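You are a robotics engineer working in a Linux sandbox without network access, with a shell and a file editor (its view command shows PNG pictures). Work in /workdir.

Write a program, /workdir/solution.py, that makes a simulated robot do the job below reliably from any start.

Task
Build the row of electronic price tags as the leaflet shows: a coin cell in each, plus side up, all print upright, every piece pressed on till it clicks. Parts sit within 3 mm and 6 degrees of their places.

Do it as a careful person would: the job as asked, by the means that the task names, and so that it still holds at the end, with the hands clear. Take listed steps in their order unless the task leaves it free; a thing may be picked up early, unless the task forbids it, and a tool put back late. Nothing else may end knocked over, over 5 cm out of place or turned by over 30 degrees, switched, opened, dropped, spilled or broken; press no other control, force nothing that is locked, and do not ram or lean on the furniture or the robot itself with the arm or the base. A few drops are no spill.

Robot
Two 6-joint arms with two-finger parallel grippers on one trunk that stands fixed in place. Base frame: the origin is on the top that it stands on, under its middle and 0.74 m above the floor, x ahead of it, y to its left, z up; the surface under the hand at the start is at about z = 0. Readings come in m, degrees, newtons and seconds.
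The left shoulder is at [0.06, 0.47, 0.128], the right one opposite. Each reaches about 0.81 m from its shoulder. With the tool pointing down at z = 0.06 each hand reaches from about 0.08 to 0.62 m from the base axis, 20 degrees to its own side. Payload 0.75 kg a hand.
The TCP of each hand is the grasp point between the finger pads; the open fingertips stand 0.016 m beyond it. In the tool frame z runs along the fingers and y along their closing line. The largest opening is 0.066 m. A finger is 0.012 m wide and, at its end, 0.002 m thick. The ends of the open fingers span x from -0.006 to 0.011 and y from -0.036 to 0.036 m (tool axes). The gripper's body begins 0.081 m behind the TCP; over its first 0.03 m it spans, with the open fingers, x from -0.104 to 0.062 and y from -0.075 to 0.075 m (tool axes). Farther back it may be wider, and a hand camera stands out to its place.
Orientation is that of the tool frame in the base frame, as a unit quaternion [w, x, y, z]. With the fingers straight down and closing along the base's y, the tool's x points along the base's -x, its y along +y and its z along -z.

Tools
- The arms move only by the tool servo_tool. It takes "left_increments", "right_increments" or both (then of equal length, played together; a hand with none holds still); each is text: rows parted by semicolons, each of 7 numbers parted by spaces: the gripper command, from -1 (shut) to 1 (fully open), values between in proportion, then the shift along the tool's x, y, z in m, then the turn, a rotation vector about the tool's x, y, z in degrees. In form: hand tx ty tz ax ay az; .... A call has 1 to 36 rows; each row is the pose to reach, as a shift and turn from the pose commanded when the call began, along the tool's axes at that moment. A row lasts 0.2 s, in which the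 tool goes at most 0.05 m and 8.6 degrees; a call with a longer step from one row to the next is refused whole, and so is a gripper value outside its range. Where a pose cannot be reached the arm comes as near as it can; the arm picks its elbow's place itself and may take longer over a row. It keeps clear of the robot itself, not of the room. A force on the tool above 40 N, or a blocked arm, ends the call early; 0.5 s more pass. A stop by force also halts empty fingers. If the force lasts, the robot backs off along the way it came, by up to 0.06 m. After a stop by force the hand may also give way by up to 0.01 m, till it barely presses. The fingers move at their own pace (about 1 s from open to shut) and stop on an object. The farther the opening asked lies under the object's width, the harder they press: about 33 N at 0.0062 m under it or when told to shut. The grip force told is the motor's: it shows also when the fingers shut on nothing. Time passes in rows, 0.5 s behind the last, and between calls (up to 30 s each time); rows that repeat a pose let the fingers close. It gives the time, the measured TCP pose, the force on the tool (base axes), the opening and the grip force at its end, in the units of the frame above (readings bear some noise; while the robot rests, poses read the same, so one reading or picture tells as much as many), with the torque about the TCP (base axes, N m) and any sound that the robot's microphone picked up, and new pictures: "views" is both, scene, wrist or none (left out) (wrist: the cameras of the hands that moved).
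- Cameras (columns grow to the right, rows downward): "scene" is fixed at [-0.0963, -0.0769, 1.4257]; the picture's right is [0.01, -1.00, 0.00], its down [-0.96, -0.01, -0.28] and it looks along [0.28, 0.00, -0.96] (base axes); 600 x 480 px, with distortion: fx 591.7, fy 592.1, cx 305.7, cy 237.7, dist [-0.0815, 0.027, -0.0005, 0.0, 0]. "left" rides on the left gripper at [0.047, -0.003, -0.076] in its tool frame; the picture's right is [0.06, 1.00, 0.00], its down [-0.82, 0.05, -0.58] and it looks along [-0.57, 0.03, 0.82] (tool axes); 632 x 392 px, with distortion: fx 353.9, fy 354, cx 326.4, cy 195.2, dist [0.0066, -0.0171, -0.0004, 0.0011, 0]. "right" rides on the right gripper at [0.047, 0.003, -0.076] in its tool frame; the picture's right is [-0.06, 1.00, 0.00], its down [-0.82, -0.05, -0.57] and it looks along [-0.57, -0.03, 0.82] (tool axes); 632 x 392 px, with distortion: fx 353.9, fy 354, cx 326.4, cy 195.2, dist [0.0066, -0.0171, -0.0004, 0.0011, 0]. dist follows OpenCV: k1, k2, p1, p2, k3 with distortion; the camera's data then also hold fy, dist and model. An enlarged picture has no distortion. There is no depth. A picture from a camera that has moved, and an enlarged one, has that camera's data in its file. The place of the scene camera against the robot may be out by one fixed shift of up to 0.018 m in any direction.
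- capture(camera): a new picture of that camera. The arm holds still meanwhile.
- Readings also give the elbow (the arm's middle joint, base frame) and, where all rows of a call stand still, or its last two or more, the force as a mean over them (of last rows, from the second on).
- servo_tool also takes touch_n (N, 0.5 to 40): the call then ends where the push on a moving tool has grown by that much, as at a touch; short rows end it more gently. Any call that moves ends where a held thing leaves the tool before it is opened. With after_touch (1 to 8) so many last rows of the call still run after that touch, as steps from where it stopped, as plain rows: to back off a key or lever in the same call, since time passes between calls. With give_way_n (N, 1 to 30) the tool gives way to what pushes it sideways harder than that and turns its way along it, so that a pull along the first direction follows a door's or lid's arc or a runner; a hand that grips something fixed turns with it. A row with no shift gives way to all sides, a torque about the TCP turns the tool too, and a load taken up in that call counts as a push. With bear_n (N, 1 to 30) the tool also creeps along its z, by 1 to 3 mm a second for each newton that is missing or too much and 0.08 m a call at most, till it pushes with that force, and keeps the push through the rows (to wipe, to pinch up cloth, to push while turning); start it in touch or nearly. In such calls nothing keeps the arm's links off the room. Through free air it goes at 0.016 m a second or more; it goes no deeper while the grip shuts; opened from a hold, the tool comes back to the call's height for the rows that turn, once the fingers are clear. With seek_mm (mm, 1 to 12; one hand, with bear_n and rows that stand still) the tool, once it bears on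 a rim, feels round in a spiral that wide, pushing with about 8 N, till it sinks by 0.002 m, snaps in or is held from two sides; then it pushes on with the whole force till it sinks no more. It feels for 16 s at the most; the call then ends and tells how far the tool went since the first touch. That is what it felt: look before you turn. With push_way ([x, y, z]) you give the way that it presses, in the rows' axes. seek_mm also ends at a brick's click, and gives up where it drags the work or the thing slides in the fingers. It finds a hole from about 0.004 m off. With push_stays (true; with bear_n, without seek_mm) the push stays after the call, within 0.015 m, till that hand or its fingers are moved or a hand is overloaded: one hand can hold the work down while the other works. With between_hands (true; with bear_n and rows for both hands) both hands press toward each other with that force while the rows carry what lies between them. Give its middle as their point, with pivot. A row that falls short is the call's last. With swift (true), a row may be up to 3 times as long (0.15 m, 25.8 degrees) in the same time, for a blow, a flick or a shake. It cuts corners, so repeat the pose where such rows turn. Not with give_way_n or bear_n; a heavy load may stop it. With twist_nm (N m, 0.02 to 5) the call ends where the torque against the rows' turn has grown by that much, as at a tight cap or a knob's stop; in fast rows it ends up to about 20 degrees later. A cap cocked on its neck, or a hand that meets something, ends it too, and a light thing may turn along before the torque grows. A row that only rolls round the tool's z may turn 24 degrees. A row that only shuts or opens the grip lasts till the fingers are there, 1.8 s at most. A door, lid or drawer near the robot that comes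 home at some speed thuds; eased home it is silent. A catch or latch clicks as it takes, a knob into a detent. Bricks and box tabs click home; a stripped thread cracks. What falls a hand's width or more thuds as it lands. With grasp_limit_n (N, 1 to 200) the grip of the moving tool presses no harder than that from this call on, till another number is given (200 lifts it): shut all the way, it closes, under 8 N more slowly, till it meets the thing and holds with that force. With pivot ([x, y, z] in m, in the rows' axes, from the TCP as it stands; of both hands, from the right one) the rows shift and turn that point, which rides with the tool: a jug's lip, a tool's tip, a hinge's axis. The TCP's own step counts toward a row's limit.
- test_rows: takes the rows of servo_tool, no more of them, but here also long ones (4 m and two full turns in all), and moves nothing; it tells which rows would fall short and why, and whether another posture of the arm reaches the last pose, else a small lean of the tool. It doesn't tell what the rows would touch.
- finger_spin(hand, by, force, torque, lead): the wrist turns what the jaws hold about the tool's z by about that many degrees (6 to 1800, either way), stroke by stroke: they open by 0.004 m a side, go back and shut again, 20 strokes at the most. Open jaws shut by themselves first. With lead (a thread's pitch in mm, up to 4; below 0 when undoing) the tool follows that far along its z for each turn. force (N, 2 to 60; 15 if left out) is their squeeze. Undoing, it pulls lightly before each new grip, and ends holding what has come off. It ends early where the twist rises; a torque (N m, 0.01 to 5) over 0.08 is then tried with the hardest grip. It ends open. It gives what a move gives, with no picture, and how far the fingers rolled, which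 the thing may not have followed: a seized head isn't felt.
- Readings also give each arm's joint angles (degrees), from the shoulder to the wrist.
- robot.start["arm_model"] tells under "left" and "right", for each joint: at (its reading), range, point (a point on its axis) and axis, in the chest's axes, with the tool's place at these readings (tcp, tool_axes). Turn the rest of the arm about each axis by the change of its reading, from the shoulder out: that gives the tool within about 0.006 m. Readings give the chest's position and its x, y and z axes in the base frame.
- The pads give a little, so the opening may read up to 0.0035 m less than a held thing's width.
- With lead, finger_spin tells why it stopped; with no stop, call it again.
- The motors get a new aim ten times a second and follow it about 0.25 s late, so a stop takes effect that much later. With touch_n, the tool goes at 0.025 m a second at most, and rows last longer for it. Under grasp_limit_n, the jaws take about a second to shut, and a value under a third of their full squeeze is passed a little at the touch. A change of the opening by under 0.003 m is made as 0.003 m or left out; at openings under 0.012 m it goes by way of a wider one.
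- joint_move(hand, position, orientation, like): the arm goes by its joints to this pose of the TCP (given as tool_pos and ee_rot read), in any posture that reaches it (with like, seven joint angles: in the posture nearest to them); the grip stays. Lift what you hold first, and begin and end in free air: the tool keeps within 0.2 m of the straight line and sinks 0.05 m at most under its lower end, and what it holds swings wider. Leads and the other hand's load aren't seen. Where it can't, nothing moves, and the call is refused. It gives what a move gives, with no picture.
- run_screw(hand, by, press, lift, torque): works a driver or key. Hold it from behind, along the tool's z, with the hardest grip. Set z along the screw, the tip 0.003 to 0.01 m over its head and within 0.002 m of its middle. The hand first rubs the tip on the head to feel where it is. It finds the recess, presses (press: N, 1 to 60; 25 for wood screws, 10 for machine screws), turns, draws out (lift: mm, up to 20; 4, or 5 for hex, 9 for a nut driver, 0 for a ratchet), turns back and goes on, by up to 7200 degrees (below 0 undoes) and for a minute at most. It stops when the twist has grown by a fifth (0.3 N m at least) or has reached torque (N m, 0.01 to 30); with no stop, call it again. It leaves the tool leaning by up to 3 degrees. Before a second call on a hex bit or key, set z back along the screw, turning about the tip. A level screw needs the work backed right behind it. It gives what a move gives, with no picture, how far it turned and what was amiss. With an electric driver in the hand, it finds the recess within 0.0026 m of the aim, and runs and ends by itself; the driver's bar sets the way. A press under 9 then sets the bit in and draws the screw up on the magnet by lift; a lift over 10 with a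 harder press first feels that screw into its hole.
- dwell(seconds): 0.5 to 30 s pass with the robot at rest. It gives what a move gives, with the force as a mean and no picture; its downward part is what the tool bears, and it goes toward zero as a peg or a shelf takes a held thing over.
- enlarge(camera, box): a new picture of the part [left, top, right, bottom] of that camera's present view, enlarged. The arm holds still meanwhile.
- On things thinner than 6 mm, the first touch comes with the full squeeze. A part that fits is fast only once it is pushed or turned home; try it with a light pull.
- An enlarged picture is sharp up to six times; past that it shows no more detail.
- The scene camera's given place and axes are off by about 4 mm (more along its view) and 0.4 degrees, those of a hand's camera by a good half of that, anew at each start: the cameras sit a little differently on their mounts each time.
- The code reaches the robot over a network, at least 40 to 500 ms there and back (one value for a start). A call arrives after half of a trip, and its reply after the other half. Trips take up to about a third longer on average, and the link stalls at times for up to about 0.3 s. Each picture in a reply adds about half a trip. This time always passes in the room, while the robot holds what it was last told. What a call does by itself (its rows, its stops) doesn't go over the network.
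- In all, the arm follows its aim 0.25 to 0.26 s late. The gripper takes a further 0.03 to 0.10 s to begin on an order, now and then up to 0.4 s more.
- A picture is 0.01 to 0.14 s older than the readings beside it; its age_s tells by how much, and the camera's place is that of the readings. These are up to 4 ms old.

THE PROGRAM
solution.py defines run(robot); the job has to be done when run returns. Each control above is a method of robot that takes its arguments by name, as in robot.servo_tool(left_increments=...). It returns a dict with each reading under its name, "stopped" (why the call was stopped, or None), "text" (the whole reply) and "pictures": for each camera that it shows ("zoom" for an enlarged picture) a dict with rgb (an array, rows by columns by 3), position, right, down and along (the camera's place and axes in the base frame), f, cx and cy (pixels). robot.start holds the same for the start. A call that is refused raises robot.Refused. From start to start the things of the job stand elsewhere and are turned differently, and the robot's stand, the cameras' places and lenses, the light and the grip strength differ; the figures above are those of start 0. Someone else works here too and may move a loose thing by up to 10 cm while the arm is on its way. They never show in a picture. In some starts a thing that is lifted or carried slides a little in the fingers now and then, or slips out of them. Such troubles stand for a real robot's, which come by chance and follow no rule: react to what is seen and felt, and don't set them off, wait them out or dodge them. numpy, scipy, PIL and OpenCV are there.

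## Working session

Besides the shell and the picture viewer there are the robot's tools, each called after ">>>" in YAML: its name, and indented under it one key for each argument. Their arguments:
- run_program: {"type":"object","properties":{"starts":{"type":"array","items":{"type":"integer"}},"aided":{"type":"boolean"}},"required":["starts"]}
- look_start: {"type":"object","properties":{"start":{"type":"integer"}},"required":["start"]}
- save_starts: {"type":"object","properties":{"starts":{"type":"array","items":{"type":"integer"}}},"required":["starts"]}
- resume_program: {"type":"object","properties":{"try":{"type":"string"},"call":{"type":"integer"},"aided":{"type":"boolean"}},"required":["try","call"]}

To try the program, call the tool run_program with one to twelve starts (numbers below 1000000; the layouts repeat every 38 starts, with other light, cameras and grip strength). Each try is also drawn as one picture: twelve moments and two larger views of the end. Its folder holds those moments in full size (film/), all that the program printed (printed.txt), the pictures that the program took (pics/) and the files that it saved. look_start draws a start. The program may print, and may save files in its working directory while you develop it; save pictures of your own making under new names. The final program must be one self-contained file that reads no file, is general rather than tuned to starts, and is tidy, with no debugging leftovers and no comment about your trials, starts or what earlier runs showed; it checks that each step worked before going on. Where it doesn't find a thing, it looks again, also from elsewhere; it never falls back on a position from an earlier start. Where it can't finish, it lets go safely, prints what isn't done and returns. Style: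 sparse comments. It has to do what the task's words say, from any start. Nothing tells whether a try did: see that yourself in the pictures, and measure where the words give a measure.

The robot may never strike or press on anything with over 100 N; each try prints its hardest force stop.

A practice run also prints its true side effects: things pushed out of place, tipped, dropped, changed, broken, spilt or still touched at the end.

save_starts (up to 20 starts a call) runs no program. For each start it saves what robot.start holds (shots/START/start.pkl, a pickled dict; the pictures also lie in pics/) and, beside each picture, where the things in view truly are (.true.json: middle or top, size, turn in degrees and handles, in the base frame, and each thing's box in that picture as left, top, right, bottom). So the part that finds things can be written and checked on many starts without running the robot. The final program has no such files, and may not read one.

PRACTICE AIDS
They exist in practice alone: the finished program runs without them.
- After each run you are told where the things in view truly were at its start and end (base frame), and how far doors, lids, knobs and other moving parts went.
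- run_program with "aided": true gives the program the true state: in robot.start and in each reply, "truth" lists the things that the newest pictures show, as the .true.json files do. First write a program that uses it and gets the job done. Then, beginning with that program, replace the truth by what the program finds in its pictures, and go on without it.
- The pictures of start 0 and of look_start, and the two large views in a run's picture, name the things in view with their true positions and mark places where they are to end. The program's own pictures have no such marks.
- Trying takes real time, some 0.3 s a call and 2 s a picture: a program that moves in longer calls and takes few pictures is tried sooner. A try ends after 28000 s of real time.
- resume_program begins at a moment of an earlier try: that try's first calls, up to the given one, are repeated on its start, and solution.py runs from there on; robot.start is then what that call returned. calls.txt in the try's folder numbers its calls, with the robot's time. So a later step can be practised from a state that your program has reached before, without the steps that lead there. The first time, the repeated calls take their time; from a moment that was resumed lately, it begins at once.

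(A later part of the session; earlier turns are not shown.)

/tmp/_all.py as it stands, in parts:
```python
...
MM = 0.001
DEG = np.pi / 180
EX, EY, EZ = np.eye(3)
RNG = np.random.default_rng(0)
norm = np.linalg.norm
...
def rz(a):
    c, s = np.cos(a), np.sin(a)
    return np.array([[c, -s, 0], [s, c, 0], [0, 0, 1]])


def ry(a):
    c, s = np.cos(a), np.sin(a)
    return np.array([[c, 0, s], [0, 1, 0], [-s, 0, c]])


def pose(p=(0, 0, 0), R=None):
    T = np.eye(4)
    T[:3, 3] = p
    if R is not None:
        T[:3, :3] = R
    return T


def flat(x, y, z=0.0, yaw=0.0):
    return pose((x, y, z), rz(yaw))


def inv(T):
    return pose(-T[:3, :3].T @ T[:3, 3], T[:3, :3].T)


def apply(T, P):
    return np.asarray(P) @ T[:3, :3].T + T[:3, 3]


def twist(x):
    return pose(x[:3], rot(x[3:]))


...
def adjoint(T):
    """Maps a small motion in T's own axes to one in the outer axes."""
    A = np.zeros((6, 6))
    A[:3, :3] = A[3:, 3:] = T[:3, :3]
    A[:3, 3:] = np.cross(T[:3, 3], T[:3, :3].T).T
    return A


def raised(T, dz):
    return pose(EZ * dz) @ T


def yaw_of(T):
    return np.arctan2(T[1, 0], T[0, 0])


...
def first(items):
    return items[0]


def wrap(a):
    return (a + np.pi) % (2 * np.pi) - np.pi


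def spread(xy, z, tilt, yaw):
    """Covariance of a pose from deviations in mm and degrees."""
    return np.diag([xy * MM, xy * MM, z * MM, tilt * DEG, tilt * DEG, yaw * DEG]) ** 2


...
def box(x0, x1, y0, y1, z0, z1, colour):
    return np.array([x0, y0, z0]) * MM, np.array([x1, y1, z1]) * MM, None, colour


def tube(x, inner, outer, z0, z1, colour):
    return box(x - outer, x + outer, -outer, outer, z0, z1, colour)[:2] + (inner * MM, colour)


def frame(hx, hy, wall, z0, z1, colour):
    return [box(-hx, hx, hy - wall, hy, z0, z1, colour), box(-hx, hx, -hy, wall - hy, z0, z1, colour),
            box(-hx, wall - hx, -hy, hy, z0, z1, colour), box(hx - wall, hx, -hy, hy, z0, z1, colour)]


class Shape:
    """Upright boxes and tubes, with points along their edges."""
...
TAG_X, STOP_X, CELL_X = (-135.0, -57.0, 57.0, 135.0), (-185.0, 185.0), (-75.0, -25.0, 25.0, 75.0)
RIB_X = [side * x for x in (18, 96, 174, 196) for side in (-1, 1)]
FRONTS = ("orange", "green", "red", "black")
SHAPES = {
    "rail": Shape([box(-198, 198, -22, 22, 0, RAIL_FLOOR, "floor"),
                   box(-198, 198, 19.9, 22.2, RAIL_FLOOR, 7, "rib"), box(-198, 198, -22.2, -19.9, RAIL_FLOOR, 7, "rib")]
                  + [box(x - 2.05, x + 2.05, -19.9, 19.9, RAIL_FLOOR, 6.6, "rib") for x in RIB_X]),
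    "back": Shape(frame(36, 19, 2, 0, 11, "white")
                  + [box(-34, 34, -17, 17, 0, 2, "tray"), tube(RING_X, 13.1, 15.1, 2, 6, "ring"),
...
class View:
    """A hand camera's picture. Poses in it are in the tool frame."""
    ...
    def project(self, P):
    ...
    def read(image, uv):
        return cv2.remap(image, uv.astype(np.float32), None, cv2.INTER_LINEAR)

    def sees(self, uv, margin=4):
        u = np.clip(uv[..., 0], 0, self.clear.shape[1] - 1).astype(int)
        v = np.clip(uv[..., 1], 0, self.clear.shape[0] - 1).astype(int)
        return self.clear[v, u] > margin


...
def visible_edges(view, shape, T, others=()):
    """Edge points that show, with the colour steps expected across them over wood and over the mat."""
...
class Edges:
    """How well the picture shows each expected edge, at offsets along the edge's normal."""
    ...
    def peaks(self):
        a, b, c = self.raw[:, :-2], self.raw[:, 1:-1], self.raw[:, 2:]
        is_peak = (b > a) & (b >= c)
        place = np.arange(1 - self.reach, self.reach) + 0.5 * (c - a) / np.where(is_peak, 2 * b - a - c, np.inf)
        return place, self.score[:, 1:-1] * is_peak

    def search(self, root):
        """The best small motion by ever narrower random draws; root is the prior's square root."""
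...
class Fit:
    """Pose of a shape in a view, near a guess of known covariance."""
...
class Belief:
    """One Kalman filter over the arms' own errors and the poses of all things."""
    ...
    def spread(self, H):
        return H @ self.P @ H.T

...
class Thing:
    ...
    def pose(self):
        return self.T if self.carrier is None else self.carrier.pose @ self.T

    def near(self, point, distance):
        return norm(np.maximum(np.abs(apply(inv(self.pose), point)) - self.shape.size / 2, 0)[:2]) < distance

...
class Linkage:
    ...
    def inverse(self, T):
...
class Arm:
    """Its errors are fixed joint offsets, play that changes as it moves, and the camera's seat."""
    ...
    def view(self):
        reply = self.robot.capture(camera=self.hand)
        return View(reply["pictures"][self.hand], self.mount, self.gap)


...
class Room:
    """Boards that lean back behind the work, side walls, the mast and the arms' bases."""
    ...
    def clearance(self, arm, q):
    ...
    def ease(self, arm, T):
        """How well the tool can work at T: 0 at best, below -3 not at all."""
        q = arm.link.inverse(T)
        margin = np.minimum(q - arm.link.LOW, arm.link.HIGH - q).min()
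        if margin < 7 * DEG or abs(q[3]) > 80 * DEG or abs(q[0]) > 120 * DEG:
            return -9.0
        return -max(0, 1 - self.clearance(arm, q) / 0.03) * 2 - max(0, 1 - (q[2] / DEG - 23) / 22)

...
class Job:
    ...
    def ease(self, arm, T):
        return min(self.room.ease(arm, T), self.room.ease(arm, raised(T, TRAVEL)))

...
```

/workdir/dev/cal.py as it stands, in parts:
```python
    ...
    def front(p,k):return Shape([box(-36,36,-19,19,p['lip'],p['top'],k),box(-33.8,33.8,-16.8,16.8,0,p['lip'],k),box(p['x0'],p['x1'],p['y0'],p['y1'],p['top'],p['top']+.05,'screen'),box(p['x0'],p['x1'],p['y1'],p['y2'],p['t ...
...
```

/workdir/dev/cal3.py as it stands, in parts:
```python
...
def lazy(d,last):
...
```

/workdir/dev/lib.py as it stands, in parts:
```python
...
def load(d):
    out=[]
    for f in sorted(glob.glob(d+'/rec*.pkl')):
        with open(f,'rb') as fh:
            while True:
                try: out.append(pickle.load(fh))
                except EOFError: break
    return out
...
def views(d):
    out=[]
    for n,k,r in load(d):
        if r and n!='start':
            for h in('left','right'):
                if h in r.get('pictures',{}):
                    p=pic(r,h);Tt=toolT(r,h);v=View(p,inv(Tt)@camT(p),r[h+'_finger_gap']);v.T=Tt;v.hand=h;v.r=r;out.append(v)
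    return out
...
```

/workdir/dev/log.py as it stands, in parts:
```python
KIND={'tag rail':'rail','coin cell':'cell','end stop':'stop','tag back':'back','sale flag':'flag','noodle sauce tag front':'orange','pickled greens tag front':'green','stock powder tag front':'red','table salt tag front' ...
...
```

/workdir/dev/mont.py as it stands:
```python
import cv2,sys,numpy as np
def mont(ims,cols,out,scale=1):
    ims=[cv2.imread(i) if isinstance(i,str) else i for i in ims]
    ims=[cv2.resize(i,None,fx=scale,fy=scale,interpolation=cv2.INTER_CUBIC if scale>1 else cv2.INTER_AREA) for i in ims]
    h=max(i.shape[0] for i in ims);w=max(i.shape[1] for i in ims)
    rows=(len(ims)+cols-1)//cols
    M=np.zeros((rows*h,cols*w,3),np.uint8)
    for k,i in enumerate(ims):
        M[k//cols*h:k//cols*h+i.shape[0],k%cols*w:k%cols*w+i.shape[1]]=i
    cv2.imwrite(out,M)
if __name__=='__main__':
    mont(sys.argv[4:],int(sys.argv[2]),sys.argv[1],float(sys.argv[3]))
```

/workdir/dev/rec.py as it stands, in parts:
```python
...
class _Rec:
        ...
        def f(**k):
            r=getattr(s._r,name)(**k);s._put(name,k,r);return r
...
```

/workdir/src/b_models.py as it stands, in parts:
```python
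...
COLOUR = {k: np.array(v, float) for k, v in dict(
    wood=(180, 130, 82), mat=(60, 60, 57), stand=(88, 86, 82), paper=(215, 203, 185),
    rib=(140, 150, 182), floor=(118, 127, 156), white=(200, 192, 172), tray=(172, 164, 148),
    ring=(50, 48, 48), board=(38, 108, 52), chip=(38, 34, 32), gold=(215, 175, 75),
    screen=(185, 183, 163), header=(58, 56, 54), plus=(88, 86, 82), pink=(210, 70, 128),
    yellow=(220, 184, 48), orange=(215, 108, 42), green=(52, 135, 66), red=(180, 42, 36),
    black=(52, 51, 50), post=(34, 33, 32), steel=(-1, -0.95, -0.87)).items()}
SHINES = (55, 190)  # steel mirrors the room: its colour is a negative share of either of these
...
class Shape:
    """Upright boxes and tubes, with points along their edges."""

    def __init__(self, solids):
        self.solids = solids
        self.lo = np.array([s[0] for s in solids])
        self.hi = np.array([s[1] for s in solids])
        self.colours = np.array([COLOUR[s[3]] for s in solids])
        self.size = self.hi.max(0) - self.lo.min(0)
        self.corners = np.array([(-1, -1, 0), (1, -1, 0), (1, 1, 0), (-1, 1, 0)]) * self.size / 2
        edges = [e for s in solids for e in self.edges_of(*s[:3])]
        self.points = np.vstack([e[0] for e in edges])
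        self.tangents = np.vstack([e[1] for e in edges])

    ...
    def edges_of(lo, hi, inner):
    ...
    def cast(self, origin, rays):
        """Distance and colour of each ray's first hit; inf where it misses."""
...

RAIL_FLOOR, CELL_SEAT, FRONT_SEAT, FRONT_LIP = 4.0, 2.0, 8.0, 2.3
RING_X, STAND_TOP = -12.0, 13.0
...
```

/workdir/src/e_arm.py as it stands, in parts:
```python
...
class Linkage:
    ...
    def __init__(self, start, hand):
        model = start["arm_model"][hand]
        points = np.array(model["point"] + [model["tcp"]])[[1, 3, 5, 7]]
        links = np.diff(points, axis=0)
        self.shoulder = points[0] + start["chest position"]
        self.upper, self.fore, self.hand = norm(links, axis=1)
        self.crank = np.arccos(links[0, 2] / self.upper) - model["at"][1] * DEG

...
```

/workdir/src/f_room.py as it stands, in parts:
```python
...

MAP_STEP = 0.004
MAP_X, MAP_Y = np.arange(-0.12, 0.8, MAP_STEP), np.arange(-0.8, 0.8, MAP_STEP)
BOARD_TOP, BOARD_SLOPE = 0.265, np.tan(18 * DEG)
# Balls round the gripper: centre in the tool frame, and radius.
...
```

```bash
cd /workdir/dev; cat > cal4.py <<'E'
from cal3 import *
P0=dict(hx=36,hy=19,wall=2.02,wt=11,ri=13.1,ro=15,rh=6.2,gx=7.02,gy=2.45,gz=3.1,b0=5.6,b1=33.7,by=15.02,bh=3.51,c0=14.1,c1=24.6,cy0=-5.35,cy1=4.9,
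 e=198,hw=22,wo=22.2,wi=19.9,wh=7,fl=4,rw=2.05,rt=6.6,
 fx=36,fy=19,ft=8.8,lip=2,sx=30.4,s0=-14.7,s1=5.8,s2=14.7,st=8.9,gx2=15,gy2=19,gt=15.8,w0=15.6,w1=18.3,ox=7.9,oy=19,ot=15.8)
def build(p,k):
    if k=='back':return Shape(frame(p['hx'],p['hy'],p['wall'],0,p['wt'],'white')+[box(p['wall']-p['hx'],p['hx']-p['wall'],p['wall']-p['hy'],p['hy']-p['wall'],0,2,'tray'),tube(-12,p['ri'],p['ro'],2,p['rh'],'ring'),tube(-12,0,p['ri']+.01,2,3,'white'),
        box(-12-p['gx'],-12+p['gx'],-p['gy'],p['gy'],2.5,p['gz'],'gold'),box(p['b0'],p['b1'],-p['by'],p['by'],2,p['bh'],'board'),box(p['c0'],p['c1'],p['cy0'],p['cy1'],p['bh'],p['bh']+.1,'chip')])
    if k=='rail':return Shape([box(-p['e'],p['e'],-p['hw'],p['hw'],0,p['fl'],'floor'),box(-p['e'],p['e'],p['wi'],p['wo'],p['fl'],p['wh'],'rib'),box(-p['e'],p['e'],-p['wo'],-p['wi'],p['fl'],p['wh'],'rib')]+[box(x-p['rw'],x+p['rw'],-p['wi'],p['wi'],p['fl'],p['rt'],'rib') for x in RIB_X])
    if k in FRONTS:return Shape([box(-p['fx'],p['fx'],-p['fy'],p['fy'],p['lip'],p['ft'],k),box(-33.2,33.2,-16.2,16.2,0,p['lip'],k),box(-p['sx'],p['sx'],p['s0'],p['s1'],p['ft']-.3,p['ft']+.1,'screen'),box(-p['sx'],p['sx'],p['s1'],p['s2'],p['ft']-.3,p['ft']+.1,'header')])
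    if k=='flag':return Shape([box(-p['gx2'],p['gx2'],-p['gy2'],p['gy2'],0,p['gt'],'pink'),box(-14.3,14.3,p['w0'],p['w1'],p['gt'],p['gt']+.1,'white')])
    if k=='stop':return Shape([box(-p['ox'],p['ox'],-p['oy'],p['oy'],0,p['ot'],'yellow')])
    return SHAPES[k]
def dataset():
  D=[]
  for d,last in(('015_start0',1420),('015_start31',208),('015_start5',88),('015_start13',480)):
    for s in lazy('/workdir/runs/'+d,last):
        st=s['state'];R=[T for k,T,*_ in st['things'] if k=='rail'][0];n=s['n']
        if d=='015_start0' and 240<n<1000 or d=='015_start13' and 32<n<350:continue
        rt=[t for t in s['r']['truth'] if t['name']=='tag rail']
        if not rt or norm(apply(inv(R),st['pose'][:3,3])*(.4,1,1))>.11:continue
        seated=[];other=[]
        for k,T,held,cov,_ in st['things']:
            G=inv(R)@T;tt=[t for t in s['r']['truth'] if KIND.get(t['name'])==k and norm(np.array(t['centre'][:2])-T[:2,3])<.006]
            x=min(TAG_X+STOP_X+(0,),key=lambda x:abs(x*MM-G[0,3]));z=.013 if k in FRONTS else .004
            if k not in('rail','cell') and not held and tt and abs(G[1,3])<.003 and abs(tt[0]['foot_top_z'][0]-rt[0]['foot_top_z'][0]-z)<.0005 and tt[0]['tilt']==0:seated.append((k,flat(x*MM,0,z)))
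            elif k!='rail' and norm(T[:3,3]-st['pose'][:3,3])<.12:other.append((k,inv(st['pose'])@T))
        seated=[(k,S) for k,S in seated if norm((R@S)[:3,3]-st['pose'][:3,3])<.18]
        if seated:D.append(dict(n=(d,n),r={'pictures':{'c':s['r']['pictures'][st['hand']]}},mount=st['mount'],gap=st['gap'],G=inv(st['pose'])@R,seated=seated,other=other))
  return D
if __name__=='__main__':
  D=dataset();print(len(D));p=dict(P0);keys=list(p)
  for it in range(4):
    SH={k:build(p,k) for k in SHAPES};dP={k:np.stack([(build({**p,j:p[j]+1e-7},k).points-SH[k].points)/1e-7 for j in keys],-1) for k in SHAPES if k not in('cell','stand')}
    A=np.eye(len(keys))/.5**2;b=A@np.array([P0[k]-p[k] for k in keys])
    for d in D:
        v=View(pic(d['r'],'c'),d['mount'],d['gap']);items=[('rail',np.eye(4))]+d['seated']
        def oth(i):return [(SH[k],d['G']@S) for j,(k,S) in enumerate(items) if j!=i]+[(SH[k],G) for k,G in d['other']]
        if it==0:
            i=1+np.argmin([norm((d['G']@S)[:3,3])-.01*(k in FRONTS) for k,S in d['seated']]);k,S=items[i];f=Fit(v,SH[k],d['G']@S,spread(2,2,.7,.5),oth(i))
            if f.quality>.6:d['G']=f.T@inv(S)
        seen=[visible_edges(v,SH[k],d['G']@S,oth(i)) for i,(k,S) in enumerate(items)]
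        for sg in((2.5,1.8,1.3) if it==0 else(1.2,)):
            J=[];Jt=[];W=[];R=[]
            for (k,S),e0 in zip(items,seen):
                if len(e0[0])<10:continue
                e=Edges(v,d['G']@S,*e0,7);place,wt=e.peaks();near=wt*np.exp(-.5*(place/sg)**2);tot=near.sum(1)+1e-9
                idx=[np.abs(SH[k].points-x).sum(1).argmin() for x in e0[0]]
                J.append(e.J@adjoint(inv(S)));Jt.append(np.einsum('nk,nkj->nj',e.J[:,:3],dP[k][idx]));W.append(tot/(tot+.15)/2);R.append((near*place).sum(1)/tot)
            if not J:break
            J,Jt,w,r=map(np.concatenate,(J,Jt,W,R));Hpp=J.T@(J*w[:,None])+np.linalg.inv(spread(5,5,3,3));d['G']=d['G']@twist(np.linalg.solve(Hpp,J.T@(w*r)))
        else:
            d['q']=w.mean()*2
            if d['q']<.5:continue
            Hpt=J.T@(Jt*w[:,None]);K=np.linalg.solve(Hpp,Hpt);A+=Jt.T@(Jt*w[:,None])-Hpt.T@K;b+=Jt.T@(w*r)-K.T@(J.T@(w*r))
    x=np.linalg.solve(A,b)
    for k,dx in zip(keys,x):p[k]+=1.3*dx
    print(' '.join('%s=%.2f'%(k,p[k]) for k in keys),np.percentile([d.get('q',0) for d in D],[10,50,90]))
  pickle.dump((D,p),open('/tmp/cal4.pkl','wb'))
E
timeout 570 python3 cal4.py 2>&1| cut -c1-620
```

```text
190
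Traceback (most recent call last):
  File "/workdir/dev/cal4.py", line 33, in <module>
    SH={k:build(p,k) for k in SHAPES};dP={k:np.stack([(build({**p,j:p[j]+1e-7},k).points-SH[k].points)/1e-7 for j in keys],-1) for k in SHAPES if k not in('cell','stand')}
                                                       ~~~~~~~~~~~~~~~~~~~~~~~~~~~~~~~~~^~~~~~~~~~~~~
ValueError: operands could not be broadcast together with shapes (662,3) (678,3) 
```

```bash
cd /workdir/dev; sed -i 's/p=dict(P0);keys=list(p)/p={k:v+RNG.uniform(.001,.01) for k,v in P0.items()};keys=list(p)/' cal4.py; sed -i 's/+1e-7},k).points-SH\[k\].points)\/1e-7/+1e-8},k).points-SH[k].points)\/1e-8/' cal4.py; timeout 575 python3 cal4.py 2>&1| cut -c1-620
```

```text
190
hx=35.95 hy=18.93 wall=1.96 wt=10.73 ri=12.92 ro=15.01 rh=5.68 gx=7.00 gy=2.48 gz=2.99 b0=5.33 b1=33.51 by=15.11 bh=3.84 c0=13.54 c1=24.09 cy0=-5.37 cy1=4.88 e=198.37 hw=22.13 wo=22.50 wi=20.19 wh=6.45 fl=3.80 rw=2.12 rt=6.04 fx=35.91 fy=18.93 ft=8.36 lip=2.04 sx=30.01 s0=-14.57 s1=5.79 s2=14.57 st=8.90 gx2=14.98 gy2=19.18 gt=15.46 w0=15.47 w1=18.04 ox=7.72 oy=18.82 ot=15.19 [0.72 0.79 0.84]
hx=35.96 hy=18.95 wall=1.94 wt=10.78 ri=12.92 ro=15.05 rh=5.52 gx=7.03 gy=2.44 gz=3.13 b0=5.35 b1=33.45 by=15.10 bh=3.89 c0=13.57 c1=24.17 cy0=-5.37 cy1=4.90 e=198.48 hw=22.07 wo=22.54 wi=20.19 wh=6.30 fl=3.68 rw=2.08 rt=6.03 fx=35.96 fy=18.85 ft=8.50 lip=2.13 sx=30.09 s0=-14.63 s1=5.75 s2=14.56 st=8.90 gx2=15.04 gy2=19.16 gt=15.56 w0=15.48 w1=18.08 ox=7.61 oy=18.87 ot=15.21 [0.7  0.78 0.83]
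hx=35.96 hy=18.96 wall=1.94 wt=10.61 ri=12.90 ro=15.06 rh=5.37 gx=7.00 gy=2.49 gz=2.96 b0=5.31 b1=33.45 by=15.10 bh=3.75 c0=13.56 c1=24.14 cy0=-5.39 cy1=4.90 e=198.70 hw=22.16 wo=22.54 wi=20.21 wh=6.18 fl=3.49 rw=2.09 rt=5.86 fx=35.94 fy=18.85 ft=8.33 lip=1.96 sx=30.07 s0=-14.61 s1=5.75 s2=14.55 st=8.90 gx2=15.00 gy2=19.20 gt=15.35 w0=15.49 w1=18.08 ox=7.53 oy=18.81 ot=15.42 [0.7  0.79 0.84]
hx=35.96 hy=18.97 wall=1.94 wt=10.57 ri=12.89 ro=15.07 rh=5.27 gx=7.02 gy=2.44 gz=3.14 b0=5.29 b1=33.44 by=15.10 bh=3.70 c0=13.56 c1=24.14 cy0=-5.40 cy1=4.91 e=198.96 hw=22.10 wo=22.55 wi=20.22 wh=6.07 fl=3.27 rw=2.09 rt=5.74 fx=35.92 fy=18.81 ft=8.30 lip=1.95 sx=30.05 s0=-14.61 s1=5.73 s2=14.51 st=8.90 gx2=14.94 gy2=19.18 gt=15.26 w0=15.49 w1=18.08 ox=7.63 oy=18.85 ot=15.23 [0.71 0.79 0.84]
```

```bash
cd /workdir; python3 - <<'E'
p='src/b_models.py';s=open(p).read()
i=s.index('RAIL_FLOOR, CELL_SEAT')
s=s[:i]+'''RAIL_FLOOR, CELL_SEAT, FRONT_SEAT, RING_X, STAND_TOP = 4.0, 3.0, 9.0, -12.0, 13.0
TAG_X, STOP_X, CELL_X = (-135.0, -57.0, 57.0, 135.0), (-185.0, 185.0), (-75.0, -25.0, 25.0, 75.0)
RIB_X = [side * x for x in (18, 96, 174, 196) for side in (-1, 1)]
FRONTS = ("orange", "green", "red", "black")
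SHAPES = {
    "rail": Shape([box(-198.6, 198.6, -22.1, 22.1, 0, 3.65, "floor"),
                   box(-198.6, 198.6, 20.2, 22.5, 3.65, 6.3, "rib"), box(-198.6, 198.6, -22.5, -20.2, 3.65, 6.3, "rib")]
                  + [box(x - 2.1, x + 2.1, -20.2, 20.2, 3.65, 6, "rib") for x in RIB_X]),
    "back": Shape(frame(36, 19, 2, 0, 10.75, "white")
                  + [box(-34, 34, -17, 17, 0, 2, "tray"), tube(RING_X, 12.9, 15.05, 2, 5.6, "ring"),
                     tube(RING_X, 0, 12.91, 2, 3, "white"), box(-19, -5, -2.45, 2.45, 2.5, 3.1, "gold"),
                     box(5.35, 33.45, -15.1, 15.1, 2, 3.8, "board"), box(13.6, 24.15, -5.35, 4.9, 3.8, 3.9, "chip")]),
    "cell": Shape([tube(0, 0, 12.2, 0.4, 4.8, "steel"),
                   box(-4.8, 4.8, 1.8, 4.5, 4.8, 5, "plus"), box(-1.35, 1.35, -1.7, 8, 4.8, 5, "plus")]),
    "stand": Shape([box(-100, 100, -20, 20, 0, 4, "stand")] + [tube(x, 0, 8.5, 4, STAND_TOP, "post") for x in CELL_X]),
    "flag": Shape([box(-15, 15, -19.1, 19.1, 0, 15.5, "pink"), box(-14.3, 14.3, 15.5, 18.1, 15.5, 15.6, "white")]),
    "stop": Shape([box(-7.65, 7.65, -18.85, 18.85, 0, 15.3, "yellow")]),
    **{colour: Shape([box(-35.95, 35.95, -18.85, 18.85, 2, 8.5, colour), box(-33.2, 33.2, -16.2, 16.2, 0, 2, colour),
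                      box(-30.1, 30.1, -14.6, 5.75, 8.2, 8.6, "screen"), box(-30.1, 30.1, 5.75, 14.55, 8.2, 8.6, "header")])
       for colour in FRONTS},
}
'''
open(p,'w').write(s)
p='src/e_arm.py';s=open(p).read()
s=s.replace("self.crank = np.arccos(links[0, 2] / self.upper) - model[\"at\"][1] * DEG","self.crank = np.arctan2(np.cross(EZ, links[0]) @ model[\"axis\"][1], links[0, 2]) - model[\"at\"][1] * DEG")
open(p,'w').write(s)
E
cd dev; python3 - <<'E'
from lib import *
print({round(Linkage(pickle.load(open(f'/workdir/shots/{s}/start.pkl','rb')),h).crank/DEG,1) for s in range(38) for h in('left','right')})
import re
for r in(0,5,13,31):
    L=[l for l in open(f'/workdir/runs/015_start{r}/log.txt') if ' see ' not in l and ' lost ' not in l]
    out=[]
    for i,l in enumerate(L):
        if l.rstrip().endswith('down') and 'cell' not in L[i+1] and 'miss' in L[i+1] and 'push' in L[i+2]:
            j=i+2
            while 'pressed' not in L[j]:j+=1
            ok=any('snap' in x for x in L[i:j]);g=lambda s:np.array(re.search(r'\[(.*?)\]',s).group(1).split(),float)
            if ok:a,b=g(L[i+1]),g(L[j+1]);print(r,L[i+1].split()[4],'before',a[[0,1,2,5]],'after',b[[0,1,2,5]],'F',L[j-1].split()[4],L[i+1].split('true')[-1].strip())
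E
```

```text
{np.float64(11.2)}
0 back before [0.7 0.2 0.4 0. ] after [ 0.5 -0.  -0.7 -0.1] F 20 -0.0 0.0 1 yaw 0 tilt 0
0 back before [0.1 0.1 0.1 0.2] after [ 0.6 -0.2 -0.9  0.4] F 20 0.0 -0.0 1 yaw 0 tilt 1
0 black before [ 0.7 -0.3  0.5  0. ] after [ 1.3 -0.2 -1.1  0.1] F 20 0.0 0.0 1 yaw 1 tilt 1
0 green before [ 1.4  0.1  0.5 -0.1] after [ 1.8  0.1 -1.   0.2] F 25 0.0 0.0 2 yaw 1 tilt 0
0 red before [-0.3 -0.   0.8  0.3] after [-0.3  0.  -0.1  0.9] F 25 0.0 0.0 2 yaw 0 tilt 0
0 orange before [-1.  -0.3  0.4  0.2] after [-1.  -0.3 -0.4  0.1] F 15 0.0 -1.0 2 yaw 0 tilt 1
0 flag before [-0.8  0.3  0.3  0.2] after [-1.1  0.3 -0.7  0.3] F 25 0.0 0.0 1 yaw 0 tilt 0
0 stop before [ 1.7 -0.1 -2.1  0.3] after [ 1.5  0.7 -3.5  1. ] F 20 1.3 -1.3 1 yaw 0 tilt 2
5 back before [0.5 0.  0.4 0.1] after [ 0.5  0.1 -0.9  0. ] F 15 0.0 1.4 1 yaw 0 tilt 1
5 back before [0.5 0.3 0.2 0.1] after [ 0.1  0.1 -0.6  0. ] F 20 0.0 0.0 1 yaw 1 tilt 0
5 back before [-0.  -0.1  0.4 -0. ] after [ 0.1  0.1 -0.8  0.2] F 25 0.0 0.0 1 yaw -1 tilt 0
13 back before [ 0.4 -0.   0.1 -0.1] after [ 0.6  0.1 -0.9 -0.1] F 15 -0.2 -0.9 1 yaw 0 tilt 0
13 orange before [ 1.1 -0.3 -2.4 -0.1] after [ 3.9 -0.3 -1.8  0.1] F 25 0.0 0.0 1 yaw 0 tilt 2
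13 flag before [-0.7  0.   0.   0. ] after [-0.7  0.3 -2.3 -0.6] F 20 0.0 0.0 0 yaw -1 tilt 4
13 stop before [ 1.  -1.  -2.4 -0.1] after [ 2.4 -0.9 -5.1  0.3] F 25 -1.7 0.4 2 yaw 0 tilt 5
31 back before [ 0.3 -0.2 -0.2 -0. ] after [ 1.1 -0.  -0.9  0. ] F 25 -0.1 -1.3 1 yaw 0 tilt 0
31 back before [ 0.7 -0.1  0.1  0.2] after [ 1.1  0.  -1.   0.3] F 15 -0.1 -1.0 1 yaw 0 tilt 0
31 back before [ 0.5 -0.3  0.2 -0.1] after [ 0.6 -0.1 -1.3  0. ] F 30 1.0 -1.0 1 yaw 0 tilt 0
31 back before [ 0.7  0.2  0.3 -0.3] after [ 0.7 -0.1 -1.  -0.4] F 20 0.1 0.3 1 yaw 0 tilt 0
31 red before [ 0.1 -0.7  0.3  0. ] after [ 0.3 -0.4 -0.4  0.1] F 15 0.0 -0.0 2 yaw 0 tilt 3
31 black before [ 0.4 -0.8  0.9  0. ] after [ 1.  -0.4 -0.4  0.2] F 20 -0.1 -1.0 2 yaw 0 tilt 4
```

```bash
cd /workdir/dev; cat > mv.py <<'E'
import sys,glob,pickle,numpy as np
np.set_printoptions(suppress=True,precision=3,linewidth=200)
def calls(d,last=1e9):
    n=0
    for f in sorted(glob.glob(d+'/rec*.pkl')):
        fh=open(f,'rb')
        while n<=last:
            try:name,k,r=pickle.load(fh)
            except EOFError:break
            if r is not None:n+=name!='start';yield n,name,k,r
if __name__=='__main__':
  d='/workdir/runs/'+sys.argv[1];a,b=int(sys.argv[2]),int(sys.argv[3]);what=sys.argv[4];prev=None
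  for n,name,k,r in calls(d,b):
    if n<a:continue
    t=[(x['centre'],x['yaw'],x['tilt']) for x in r.get('truth',[]) if what in x['name']]
    if len(sys.argv)>5:
        if t and(prev is None or np.linalg.norm(np.subtract(t[0][0],prev))>.004):print(n,t);prev=t[0][0]
    else:print(n,name,[(h[0],r[h+'_tool_pos']) for h in('left','right') if h+'_increments' in k],t or '',[l for l in r['text'].splitlines() if 'reach' in l or 'stopped' in l or 'heard' in l])
E
python3 mv.py 015_start5 89 93 rail | cut -c1-330; python3 mv.py 015_start31 0 900 rail x;python3 mv.py 015_start0 0 1500 rail x
```

```text
89 capture [] [([0.286, 0.006, 0.007], -90.0, 0)] []
90 servo_tool [('l', [0.2851, -0.0484, 0.0613])] [([0.286, 0.006, 0.007], -90.0, 0)] []
91 servo_tool [('l', [0.2835, 0.4738, 0.1214])] [([0.286, 0.006, 0.007], -90.0, 0)] []
92 servo_tool [('r', [0.2643, 0.0944, 0.0281])] [([0.271, 0.068, 0.007], -89.0, 0)] []
93 capture [] [([0.271, 0.068, 0.007], -89.0, 0)] []
94 servo_tool [('r', [0.2621, 0.0873, 0.0649])] [([0.27, 0.068, 0.007], -89.0, 0)] []
0 [([0.348, -0.083, 0.007], 92.0, 0)]
101 [([0.347, -0.078, 0.007], 92.0, 0)]
206 [([0.342, -0.079, 0.007], 93.0, 2)]
329 [([0.34, -0.083, 0.007], 93.0, 0)]
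452 [([0.336, -0.082, 0.006], 93.0, 4)]
463 [([0.332, -0.081, 0.006], 93.0, 5)]
466 [([0.327, -0.081, 0.006], 94.0, 4)]
722 [([0.324, -0.078, 0.006], 93.0, 4)]
851 [([0.32, -0.076, 0.005], 93.0, 4)]
890 [([0.318, -0.072, 0.005], 93.0, 4)]
0 [([0.383, -0.052, 0.007], -92.0, 0)]
46 [([0.382, -0.048, 0.007], -92.0, 0)]
207 [([0.381, -0.044, 0.007], -92.0, 0)]
345 [([0.382, -0.048, 0.007], -92.0, 0)]
478 [([0.384, -0.052, 0.006], -92.0, 0)]
599 [([0.384, -0.047, 0.007], -92.0, 0)]
820 [([0.386, -0.041, 0.007], -92.0, 0)]
1214 [([0.383, -0.044, 0.006], -92.0, 0)]
1337 [([0.379, -0.043, 0.007], -93.0, 0)]
1344 [([0.378, -0.038, 0.007], -93.0, 0)]
1438 [([0.375, -0.035, 0.006], -92.0, 0)]
```

```bash
cd /workdir/dev; cat > sv.py <<'E'
from lib import *
st=pickle.load(open('/workdir/shots/0/start.pkl','rb'))
class R:start=st
b=Belief();arms=[Arm(R,h,b) for h in('left','right')];room=Room([a.link.shoulder for a in arms]);room.front[:]=.35;room.sides=[-.62,.62]
a=arms[1];v=View(st['pictures']['right'],a.mount,.066)
X=np.array([(x,y,.008) for x in np.arange(-.05,.58,.025) for y in np.arange(-.575,.58,.025) if np.hypot(x,y)>.1 and np.hypot(x-.06,abs(y)-.47)>.13 and not(x<.06 and abs(y)>.38)])
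mir=np.array([np.argmin(norm(X-(x,-y,z),axis=1)) for x,y,z in X])
ring=np.array([(0,0,0)]+[(.04*np.cos(t),.04*np.sin(t),0) for t in np.arange(8)*np.pi/4])
def P(az,r,z,lean,yaw,side=-1):return pose(arms[1].link.shoulder*(1,1,0)+rz(az*DEG)@(r,0,z),rz(az*DEG)@ry(np.pi-lean*DEG)@rz(yaw*DEG))
C=[];M=[]
for az in range(-15,96,15):
 for r in(.26,.34,.42,.5):
  for z in(.22,.3):
   for lean in(0,15,30):
    for yaw in(-150,-120,-90,-45,0,45,90,120,150):
        T=P(az,r,z,lean,yaw);q=a.link.inverse(T)
        if room.ease(a,T)<-.5 or room.clearance(a,q)<.04:continue
        Q=apply(inv(T),X[:,None]+ring);eye=apply(T,a.mount[:3,3]);d=X-eye
        ok=v.sees(v.project(Q),5).all(1)&(apply(v.to_camera,Q)[...,2]>.05).all(1)&(norm(d,axis=1)<.5)&(norm(d[:,:2],axis=1)<-d[:,2]*1.1)
        C.append((az,r,z,lean,yaw));M.append(ok*1+ok[mir]*1)
M=np.array(M);print(len(C),len(X),(M.sum(0)==0).sum())
val=lambda c:(np.minimum(c,1)+.25*(c>1)).sum(-1)
for N in(6,7,8):
    best=None
    for trial in range(30):
        S=list(RNG.integers(len(C),size=N))
        for it in range(4):
            for i in range(N):S[i]=int(val(M[S].sum(0)-M[S[i]]+M).argmax())
        c=M[S].sum(0)
        if best is None or val(c)>best[0]:best=val(c),sorted(C[i] for i in S),(c>0).mean(),(c>1).mean(),X[(c==0)&(X[:,1]<=0)][:,:2]
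    print(N,best[1:4]);print(best[4].round(2).tolist() if len(best[4])<30 else len(best[4]))
E
time python3 sv.py
```

```text
648 1007 0
6 ([(0, 0.34, 0.3, 15, -150), (15, 0.34, 0.3, 15, 150), (30, 0.34, 0.3, 30, 120), (60, 0.34, 0.3, 15, -150), (60, 0.5, 0.3, 30, 120), (75, 0.42, 0.3, 30, 150)], np.float64(0.9553128103277061), np.float64(0.41012909632572))
[[-0.05, -0.37], [-0.05, -0.35], [-0.05, -0.32], [-0.05, -0.3], [-0.05, -0.1], [-0.02, -0.35], [-0.02, -0.1], [0.03, -0.1], [0.05, -0.1], [0.08, -0.1], [0.12, -0.32], [0.15, -0.57], [0.15, -0.3], [0.38, -0.1], [0.48, -0.57], [0.5, -0.57], [0.52, -0.57], [0.52, -0.55], [0.57, -0.52], [0.57, -0.5], [0.57, -0.2], [0.57, -0.17]]
7 ([(0, 0.34, 0.3, 15, -150), (15, 0.34, 0.3, 15, 150), (30, 0.34, 0.3, 30, 120), (60, 0.34, 0.3, 15, -150), (60, 0.5, 0.3, 30, 120), (75, 0.34, 0.3, 15, -150), (75, 0.42, 0.3, 30, 150)], np.float64(0.971201588877855), np.float64(0.5441906653426017))
[[-0.05, -0.37], [-0.02, -0.1], [0.12, -0.32], [0.15, -0.57], [0.15, -0.3], [0.38, -0.1], [0.48, -0.57], [0.5, -0.57], [0.52, -0.57], [0.52, -0.55], [0.57, -0.52], [0.57, -0.5], [0.57, -0.2], [0.57, -0.17]]
8 ([(0, 0.34, 0.3, 15, -150), (15, 0.34, 0.3, 30, 120), (30, 0.26, 0.3, 15, 150), (45, 0.42, 0.3, 30, 120), (60, 0.34, 0.3, 15, -150), (60, 0.5, 0.3, 30, 120), (75, 0.34, 0.3, 15, -150), (75, 0.42, 0.3, 30, 150)], np.float64(0.9851042701092354), np.float64(0.663356504468719))
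[[-0.05, -0.37], [-0.02, -0.1], [0.12, -0.32], [0.15, -0.3], [0.35, -0.5], [0.38, -0.1], [0.57, -0.37]]
real	0m20.421s
user	0m15.537s
sys	0m5.048s
```

```bash
cd /workdir/dev; sed -i 's/for z in(.22,.3):/for z in(.3,.36):/; s/norm(d,axis=1)<.5)/norm(d,axis=1)<.54)/; s/a.mount,.066)/a.mount,float(sys.argv[1]))/; s/for N in(6,7,8)/for N in(5,6,8)/;s/for lean in(0,15,30)/for lean in(0,15,30,40)/' sv.py; (python3 sv.py .066 > /tmp/s1.txt &  python3 sv.py 0 > /tmp/s2.txt; wait); cut -c1-330 /tmp/s1.txt /tmp/s2.txt | sed 's/np.float64//g'
```

```text
973 1007 0
5 ([(15, 0.34, 0.36, 30, -150), (15, 0.42, 0.36, 30, 150), (45, 0.34, 0.3, 15, 150), (45, 0.5, 0.36, 40, -150), (60, 0.34, 0.3, 15, -150)], (0.974180734856008), (0.5183714001986097))
[[-0.05, -0.1], [-0.02, -0.1], [0.03, -0.1], [0.1, -0.02], [0.15, -0.57], [0.18, -0.57], [0.2, -0.57], [0.57, -0.57], [0.57, -0.55], [0.57, -0.27], [0.57, -0.25], [0.57, -0.22]]
6 ([(15, 0.34, 0.36, 30, -150), (15, 0.42, 0.36, 30, 150), (30, 0.26, 0.3, 15, -150), (30, 0.34, 0.3, 15, 150), (60, 0.42, 0.3, 15, -150), (60, 0.5, 0.36, 40, 150)], (0.9751737835153923), (0.7219463753723933))
[[0.1, -0.02], [0.12, -0.02], [0.57, -0.57], [0.57, -0.55], [0.57, -0.27], [0.57, -0.25], [0.57, -0.22], [0.57, -0.1], [0.57, -0.05], [0.57, -0.02]]
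8 ([(15, 0.34, 0.3, 15, -150), (15, 0.34, 0.36, 30, -150), (15, 0.34, 0.36, 40, 150), (15, 0.42, 0.36, 40, 150), (30, 0.34, 0.3, 15, 150), (45, 0.5, 0.36, 40, -150), (60, 0.34, 0.3, 15, -150), (75, 0.42, 0.3, 15, -150)], (1.0), (0.8907646474677259))
[]
973 1007 0
5 ([(30, 0.26, 0.3, 15, 0), (30, 0.26, 0.36, 0, -45), (30, 0.26, 0.36, 0, 0), (30, 0.26, 0.36, 0, 150), (60, 0.34, 0.3, 15, 0)], (0.676266137040715), (0.14597815292949354))
156
6 ([(0, 0.34, 0.36, 15, 90), (30, 0.26, 0.36, 0, -45), (45, 0.26, 0.36, 0, -45), (45, 0.26, 0.36, 0, 150), (60, 0.34, 0.3, 15, 0), (60, 0.42, 0.36, 15, 0)], (0.7706057596822244), (0.15491559086395235))
111
8 ([(0, 0.34, 0.36, 15, 90), (15, 0.26, 0.36, 0, -45), (30, 0.26, 0.36, 0, -45), (30, 0.26, 0.36, 0, 150), (45, 0.26, 0.36, 0, -45), (45, 0.26, 0.36, 0, 150), (60, 0.34, 0.3, 15, 0), (60, 0.42, 0.36, 15, 0)], (0.8838133068520357), (0.3098311817279047))
54
```

```bash
cd /workdir; python3 - <<'E'
p='src/b_models.py';s=open(p).read()
s=s.replace('''    """Upright boxes and tubes, with points along their edges."""

    def __init__(self, solids):
        self.solids = solids
''','''    """Upright boxes and tubes, with points along their edges; blurs only add colour."""

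    def __init__(self, solids, blurs=()):
        edges = [e for s in solids for e in self.edges_of(*s[:3])]
        self.solids = solids = [*solids, *blurs]
''')
s=s.replace('''        edges = [e for s in solids for e in self.edges_of(*s[:3])]
        self.points''','''        self.points''')
s=s.replace('''box(-14.3, 14.3, 15.5, 18.1, 15.5, 15.6, "white")]),''','''box(-14.3, 14.3, 15.5, 18.1, 15.5, 15.6, "white")],
                  [tube(0, 0, 10.5, 15.5, 15.6, "star")]),''')
s=s.replace("post=(34, 33, 32),","post=(34, 33, 32), star=(215, 150, 50),")
s=s.replace("def top_view","def top_view_") 
s+='''

def from_above(shape, P):
    """Heights and colours of the shape over these points; the height is -inf beside it."""
    far, colour = shape.cast(EZ * 100, P - EZ * 100)
    return 100 - 100 * far, np.maximum(colour, -SHINES[1] * colour)
'''
open(p,'w').write(s)
p='src/f_room.py';s=open(p).read()
s=s.replace('''MAP_STEP = 0.004
MAP_X, MAP_Y = np.arange(-0.12, 0.8, MAP_STEP), np.arange(-0.8, 0.8, MAP_STEP)
''','''MAP_STEP = 0.003
MAP_X, MAP_Y = np.arange(-0.15, 0.72, MAP_STEP), np.arange(-0.75, 0.75, MAP_STEP)
''')
open(p,'w').write(s)
E
cat > src/g_find.py <<'E'


# ---------------------------------------------------------------- finding things on the table

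HALF_TURN = flat(0, 0, 0, np.pi)


def grid(xs, ys, z=0.0):
    return np.stack(np.meshgrid(xs, ys, z, indexing="ij"), -1)[:, :, 0]


def plan_view(view, tool, height):
    """The picture laid on the map, and how near (0 to 1) each cell is seen."""
    fine = [(axis[:, None] + np.array([-0.25, 0.25]) * MAP_STEP).ravel() for axis in (MAP_X, MAP_Y)]
    Q = apply(inv(tool), grid(*fine, height))
    uv, local = view.project(Q), apply(view.to_camera, Q)
    near = np.clip(1 - norm(local, axis=2) / 0.62, 0, 1) * view.sees(uv) * (local[..., 2] > 0.03)
    image = cv2.resize(view.read(view.sharp, uv), (len(MAP_Y), len(MAP_X)), interpolation=cv2.INTER_AREA)
    return image, np.minimum.reduce([near[i::2, j::2] for i in (0, 1) for j in (0, 1)])


def templates(group):
    """Top views of a group of (shape, pose) on wood and on the mat."""
    counts = 2 * np.rint(group[0][0].size[:2] / 2 / MAP_STEP + 1.5).astype(int) + 1
    P = grid(*((np.arange(3 * n) - (3 * n - 1) / 2) * MAP_STEP / 3 for n in counts))
    for ground in ("wood", "mat"):
        image = np.tile(COLOUR[ground], (P[..., 0].size, 1))
        for shape, T in group:
            height, colour = from_above(shape, apply(inv(T), P.reshape(-1, 3)))
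            image[height > -1] = colour[height > -1]
        yield np.float32(image.reshape(counts[0], 3, counts[1], 3, 3).mean((1, 3)))


def matches(image, seen, groups, yaws, least):
    """(score, name, pose) where a template fits the plan view, the best first."""
    if seen.sum() < 100:
        return []
    cells = np.argwhere(seen)
    patterns = {name: list(templates(group)) for name, group in groups.items()}
    image = np.dstack([np.where(seen[..., None], image, np.median(image[seen], axis=0)), seen]).astype(np.float32)
    found = []
    for yaw in yaws:
        R = rz(yaw)[:2, :2]
        turned = cells @ R
        lo = turned.min(0) - 3
        size = np.int32(turned.max(0) + 4 - lo)
        picture = cv2.warpAffine(image, np.c_[R[::-1, ::-1], (R @ lo)[::-1]], tuple(size[::-1]), flags=cv2.WARP_INVERSE_MAP | 1)
        colours = np.ascontiguousarray(picture[..., :3])
        for name, group in patterns.items():
            h, w = group[0].shape[:2]
            if h > size[0] or w > size[1]:
                continue
            whole = cv2.blur(picture[..., 3], (w, h))[h // 2:size[0] - h // 2, w // 2:size[1] - w // 2] > 0.8
            for flip in (1,) if name in ("stop", "cell", "stand") else (1, -1):
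                score = np.max([cv2.matchTemplate(colours, p[::flip, ::flip].copy(), cv2.TM_CCOEFF_NORMED) for p in group], 0) * whole
                for i, j in np.argwhere((score > least) & (score == cv2.dilate(score, np.ones((9, 9))))):
                    x, y = R @ (lo + (i + h // 2, j + w // 2)) * MAP_STEP + (MAP_X[0], MAP_Y[0])
                    found.append((score[i, j], name, flat(x, y, 0, yaw + np.pi * (flip < 0))))
    return sorted(found, key=first, reverse=True)


def likeness(view, kind, G):
    """Correlation of the colours seen on a part's top with its own."""
    shape = SHAPES[kind]
    P = grid(*(np.linspace(-0.47, 0.47, n) * size for n, size in zip((24, 30), shape.size))).reshape(-1, 3)
    P[:, 2], colours = from_above(shape, P)
    P, colours = P[P[:, 2] > 0], colours[P[:, 2] > 0]
    uv = view.project(apply(G, P))
    shown = view.sees(uv)
    if shown.mean() < 0.4:
        return 0.0
    return np.corrcoef(view.read(view.sharp, uv[None])[0][shown].ravel(), colours[shown].ravel())[0, 1]


def family(kind):
    return FRONTS if kind in FRONTS else (kind,)


def detect(view, tool, kinds, taken):
    """(kind, fit) of loose parts in a view, apart from those at the points taken."""
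    image, near = plan_view(view, tool, 0.01)
    groups = {kind: [(SHAPES[kind], np.eye(4))] for kind in kinds}
    found, tried, taken = [], [], list(taken)
    for score, kind, T in matches(image, near > 0.1, groups, np.arange(12) * 15 * DEG, 0.5):
        at = T[:2, 3]
        if len(tried) > 24 or any(norm(at - p[:2]) < 0.028 for p in taken):
            continue
        if any(kind in family(other) and norm(at - p) < 0.015 for other, p in tried):
            continue
        tried.append((kind, at))
        G = inv(tool) @ raised(T, 0.01 - 0.8 * SHAPES[kind].size[2])
        ray = apply(inv(G), view.mount[:3, 3])
        cov = spread(2, 1, 3, 6 if kind != "cell" else 40)
        cov[:3, :3] += np.outer(ray, ray) * 0.025 ** 2
        fits = [Fit(view, SHAPES[kind], G @ turn, adjoint(turn) @ cov @ adjoint(turn).T)
                for turn in [np.eye(4), HALF_TURN][:1 + (kind in ("flag", "cell"))]]
        alike, kind, fit = max(((likeness(view, k, fit.T), k, fit) for k in family(kind) for fit in fits), key=first)
        trace("   candidate", kind, at.round(3), round(score, 2), round(fit.quality, 2), fit.count, round(alike, 2))
        if fit.quality > 0.7 and fit.count > 25 and (alike > 0.6 or kind == "cell"):
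            fit.score = score
            found.append((kind, fit))
            taken.append(apply(tool, fit.T[:3, 3]))
    return found
E
sed -i '/^HALF_TURN = /d' src/h_job.py
cat > dev/t8.py <<'E'
from lib import *
import collections
rows=[]
def trace(*a):
    if 'cand' in a[0]:cur.append(a[1:])
for s in map(int,sys.argv[1:]):
    d='/workdir/runs/009_start%d'%s;V=[v for v in views(d) if v.T[2,3]>.2];t0=time.time();hit=collections.Counter()
    tr={(t['name'],tuple(t['centre'])):t for v in V for t in v.r['truth'] if KIND.get(t['name']) not in(None,'rail','stand','cell')}.values()
    for i,v in enumerate(V):
        cur=[];F=detect(v,v.T,('back','flag','stop')+FRONTS,[])
        for k,at,sc,q,n,al in cur:
            t=min(tr,key=lambda t:norm(at-t['centre'][:2]));ok=norm(at-t['centre'][:2])<.05 and KIND[t['name']] in family(k)
            rows.append((s,i,k,ok,KIND[t['name']]==k,sc,q,n,al,at))
        for k,f in F:
            T=v.T@f.T;t=min(tr,key=lambda t:norm(T[:2,3]-t['centre'][:2]));dy=wrap(yaw_of(T)-t['yaw']*DEG)/DEG
            if norm(T[:2,3]-t['centre'][:2])<.05 and KIND[t['name']]==k and(abs(dy)<15 or k=='stop' and abs(dy)>165):hit[k,tuple(t['centre'][:2])]+=1
            else:print('  FALSE',s,i,k,T[:3,3],'near',KIND[t['name']],t['centre'],round(dy),round(f.score,2),round(f.quality,2))
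    print(s,'%.1fs/view'%((time.time()-t0)/len(V)),[(KIND[t['name']][:3],hit[KIND[t['name']],tuple(t['centre'][:2])]) for t in tr],flush=True)
pickle.dump(rows,open('/tmp/rows%s.pkl'%sys.argv[1],'wb'))
E
cd dev; export OMP_NUM_THREADS=1; (python3 t8.py 0 2 3 5 9 12 > /tmp/o1 2>&1 & python3 t8.py 13 17 19 25 31 34 > /tmp/o2 2>&1; wait); cat /tmp/o1 /tmp/o2 | tr -d "'" | cut -c1-170 | head -70
```

```text
  FALSE 0 7 stop [ 0.25 -0.26  0.  ] near flag [0.255, -0.266, 0.008] 0 0.65 0.78
  FALSE 0 9 black [ 0.13 -0.2   0.  ] near black [0.141, -0.194, 0.005] -178 0.82 0.7
0 2.5s/view [(sto, 1), (bac, 3), (ora, 4), (bac, 0), (gre, 3), (fla, 3), (bac, 1), (red, 2), (bac, 1), (bla, 0), (sto, 5)]
  FALSE 2 8 black [ 0.17 -0.17 -0.01] near green [0.17, -0.166, 0.005] 2 0.82 0.92
2 2.3s/view [(sto, 1), (bac, 0), (ora, 3), (bac, 2), (gre, 2), (fla, 2), (bac, 1), (red, 4), (bac, 2), (bla, 2), (sto, 3)]
  FALSE 3 10 red [ 0.42 -0.08 -0.  ] near orange [0.433, -0.056, 0.005] 3 0.8 0.88
3 2.6s/view [(sto, 3), (bac, 2), (ora, 0), (bac, 1), (gre, 1), (fla, 4), (bac, 3), (red, 2), (bac, 0), (bla, 2), (sto, 4)]
  FALSE 5 10 black [ 0.37 -0.18 -0.  ] near black [0.376, -0.194, 0.005] 178 0.85 0.81
5 2.7s/view [(sto, 2), (bac, 2), (ora, 1), (bac, 0), (gre, 0), (fla, 2), (bac, 1), (red, 2), (bac, 2), (bla, 2), (sto, 5)]
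  FALSE 9 7 red [ 0.32 -0.24 -0.01] near red [0.318, -0.238, 0.006] 178 0.82 0.83
  FALSE 9 11 red [ 0.54 -0.31  0.03] near red [0.318, -0.238, 0.006] -170 0.72 0.71
9 2.4s/view [(sto, 4), (ora, 2), (bac, 0), (gre, 1), (fla, 1), (bac, 1), (red, 2), (bac, 1), (bla, 1), (sto, 1), (bac, 2)]
  FALSE 12 1 red [ 0.38  0.32 -0.01] near back [0.318, 0.355, 0.006] -80 0.65 0.71
12 2.8s/view [(sto, 0), (bac, 1), (ora, 4), (bac, 0), (gre, 1), (fla, 2), (bac, 1), (red, 1), (bac, 3), (bla, 2), (sto, 3)]
  FALSE 13 0 green [0.53 0.71 0.01] near back [0.418, 0.297, 0.006] 75 0.64 0.74
  FALSE 13 8 black [ 0.29 -0.22  0.01] near black [0.268, -0.215, 0.006] -174 0.81 0.71
  FALSE 13 10 black [ 0.3  -0.24  0.  ] near black [0.268, -0.215, 0.006] -175 0.88 0.7
13 2.8s/view [(sto, 0), (bac, 1), (ora, 4), (bac, 2), (gre, 3), (fla, 1), (bac, 3), (red, 2), (bac, 3), (bla, 0), (sto, 4)]
  FALSE 17 0 green [ 0.52  0.72 -0.  ] near back [0.32, 0.395, 0.006] 21 0.64 0.71
  FALSE 17 8 stop [ 0.24 -0.43  0.  ] near stop [0.197, -0.402, 0.008] -177 0.86 0.98
  FALSE 17 9 stop [ 0.24 -0.43  0.  ] near stop [0.197, -0.402, 0.008] -177 0.85 0.98
  FALSE 17 11 red [ 0.49 -0.32  0.  ] near green [0.426, -0.275, 0.005] 83 0.59 0.71
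17 2.5s/view [(sto, 2), (bac, 2), (ora, 3), (bac, 2), (gre, 3), (fla, 1), (bac, 3), (red, 4), (bac, 3), (bla, 1), (sto, 2)]
19 3.0s/view [(sto, 4), (bac, 2), (ora, 3), (bac, 2), (gre, 3), (fla, 4), (bac, 2), (red, 3), (bac, 2), (bla, 4), (sto, 3)]
  FALSE 25 0 green [0.54 0.7  0.03] near back [0.279, 0.416, 0.006] 67 0.65 0.76
  FALSE 25 6 black [ 0.41 -0.22  0.  ] near black [0.41, -0.197, 0.008] -179 0.87 0.75
  FALSE 25 6 red [ 0.28 -0.38 -0.02] near orange [0.269, -0.362, 0.005] 0 0.66 0.89
  FALSE 25 7 black [ 0.42 -0.19 -0.  ] near black [0.41, -0.197, 0.008] -179 0.83 0.77
  FALSE 25 8 black [ 0.42 -0.18  0.02] near black [0.41, -0.197, 0.008] -180 0.82 0.74
  FALSE 25 9 black [ 0.44 -0.18 -0.  ] near black [0.41, -0.197, 0.008] 178 0.83 0.76
25 2.4s/view [(sto, 2), (bac, 1), (ora, 3), (bac, 2), (gre, 0), (fla, 2), (bac, 3), (red, 3), (bac, 2), (bla, 0), (sto, 4)]
31 2.7s/view [(sto, 1), (bac, 1), (ora, 0), (bac, 0), (gre, 3), (fla, 1), (bac, 3), (red, 3), (bac, 2), (bla, 3), (sto, 4)]
  FALSE 34 10 black [ 0.33 -0.2  -0.01] near red [0.313, -0.198, 0.008] -179 0.8 0.74
  FALSE 34 11 red [ 0.5  -0.32 -0.02] near stop [0.433, -0.352, 0.008] -152 0.6 0.71
34 2.6s/view [(sto, 1), (bac, 2), (ora, 0), (bac, 3), (gre, 2), (fla, 1), (bac, 4), (red, 1), (bac, 3), (bla, 3), (sto, 4)]
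```

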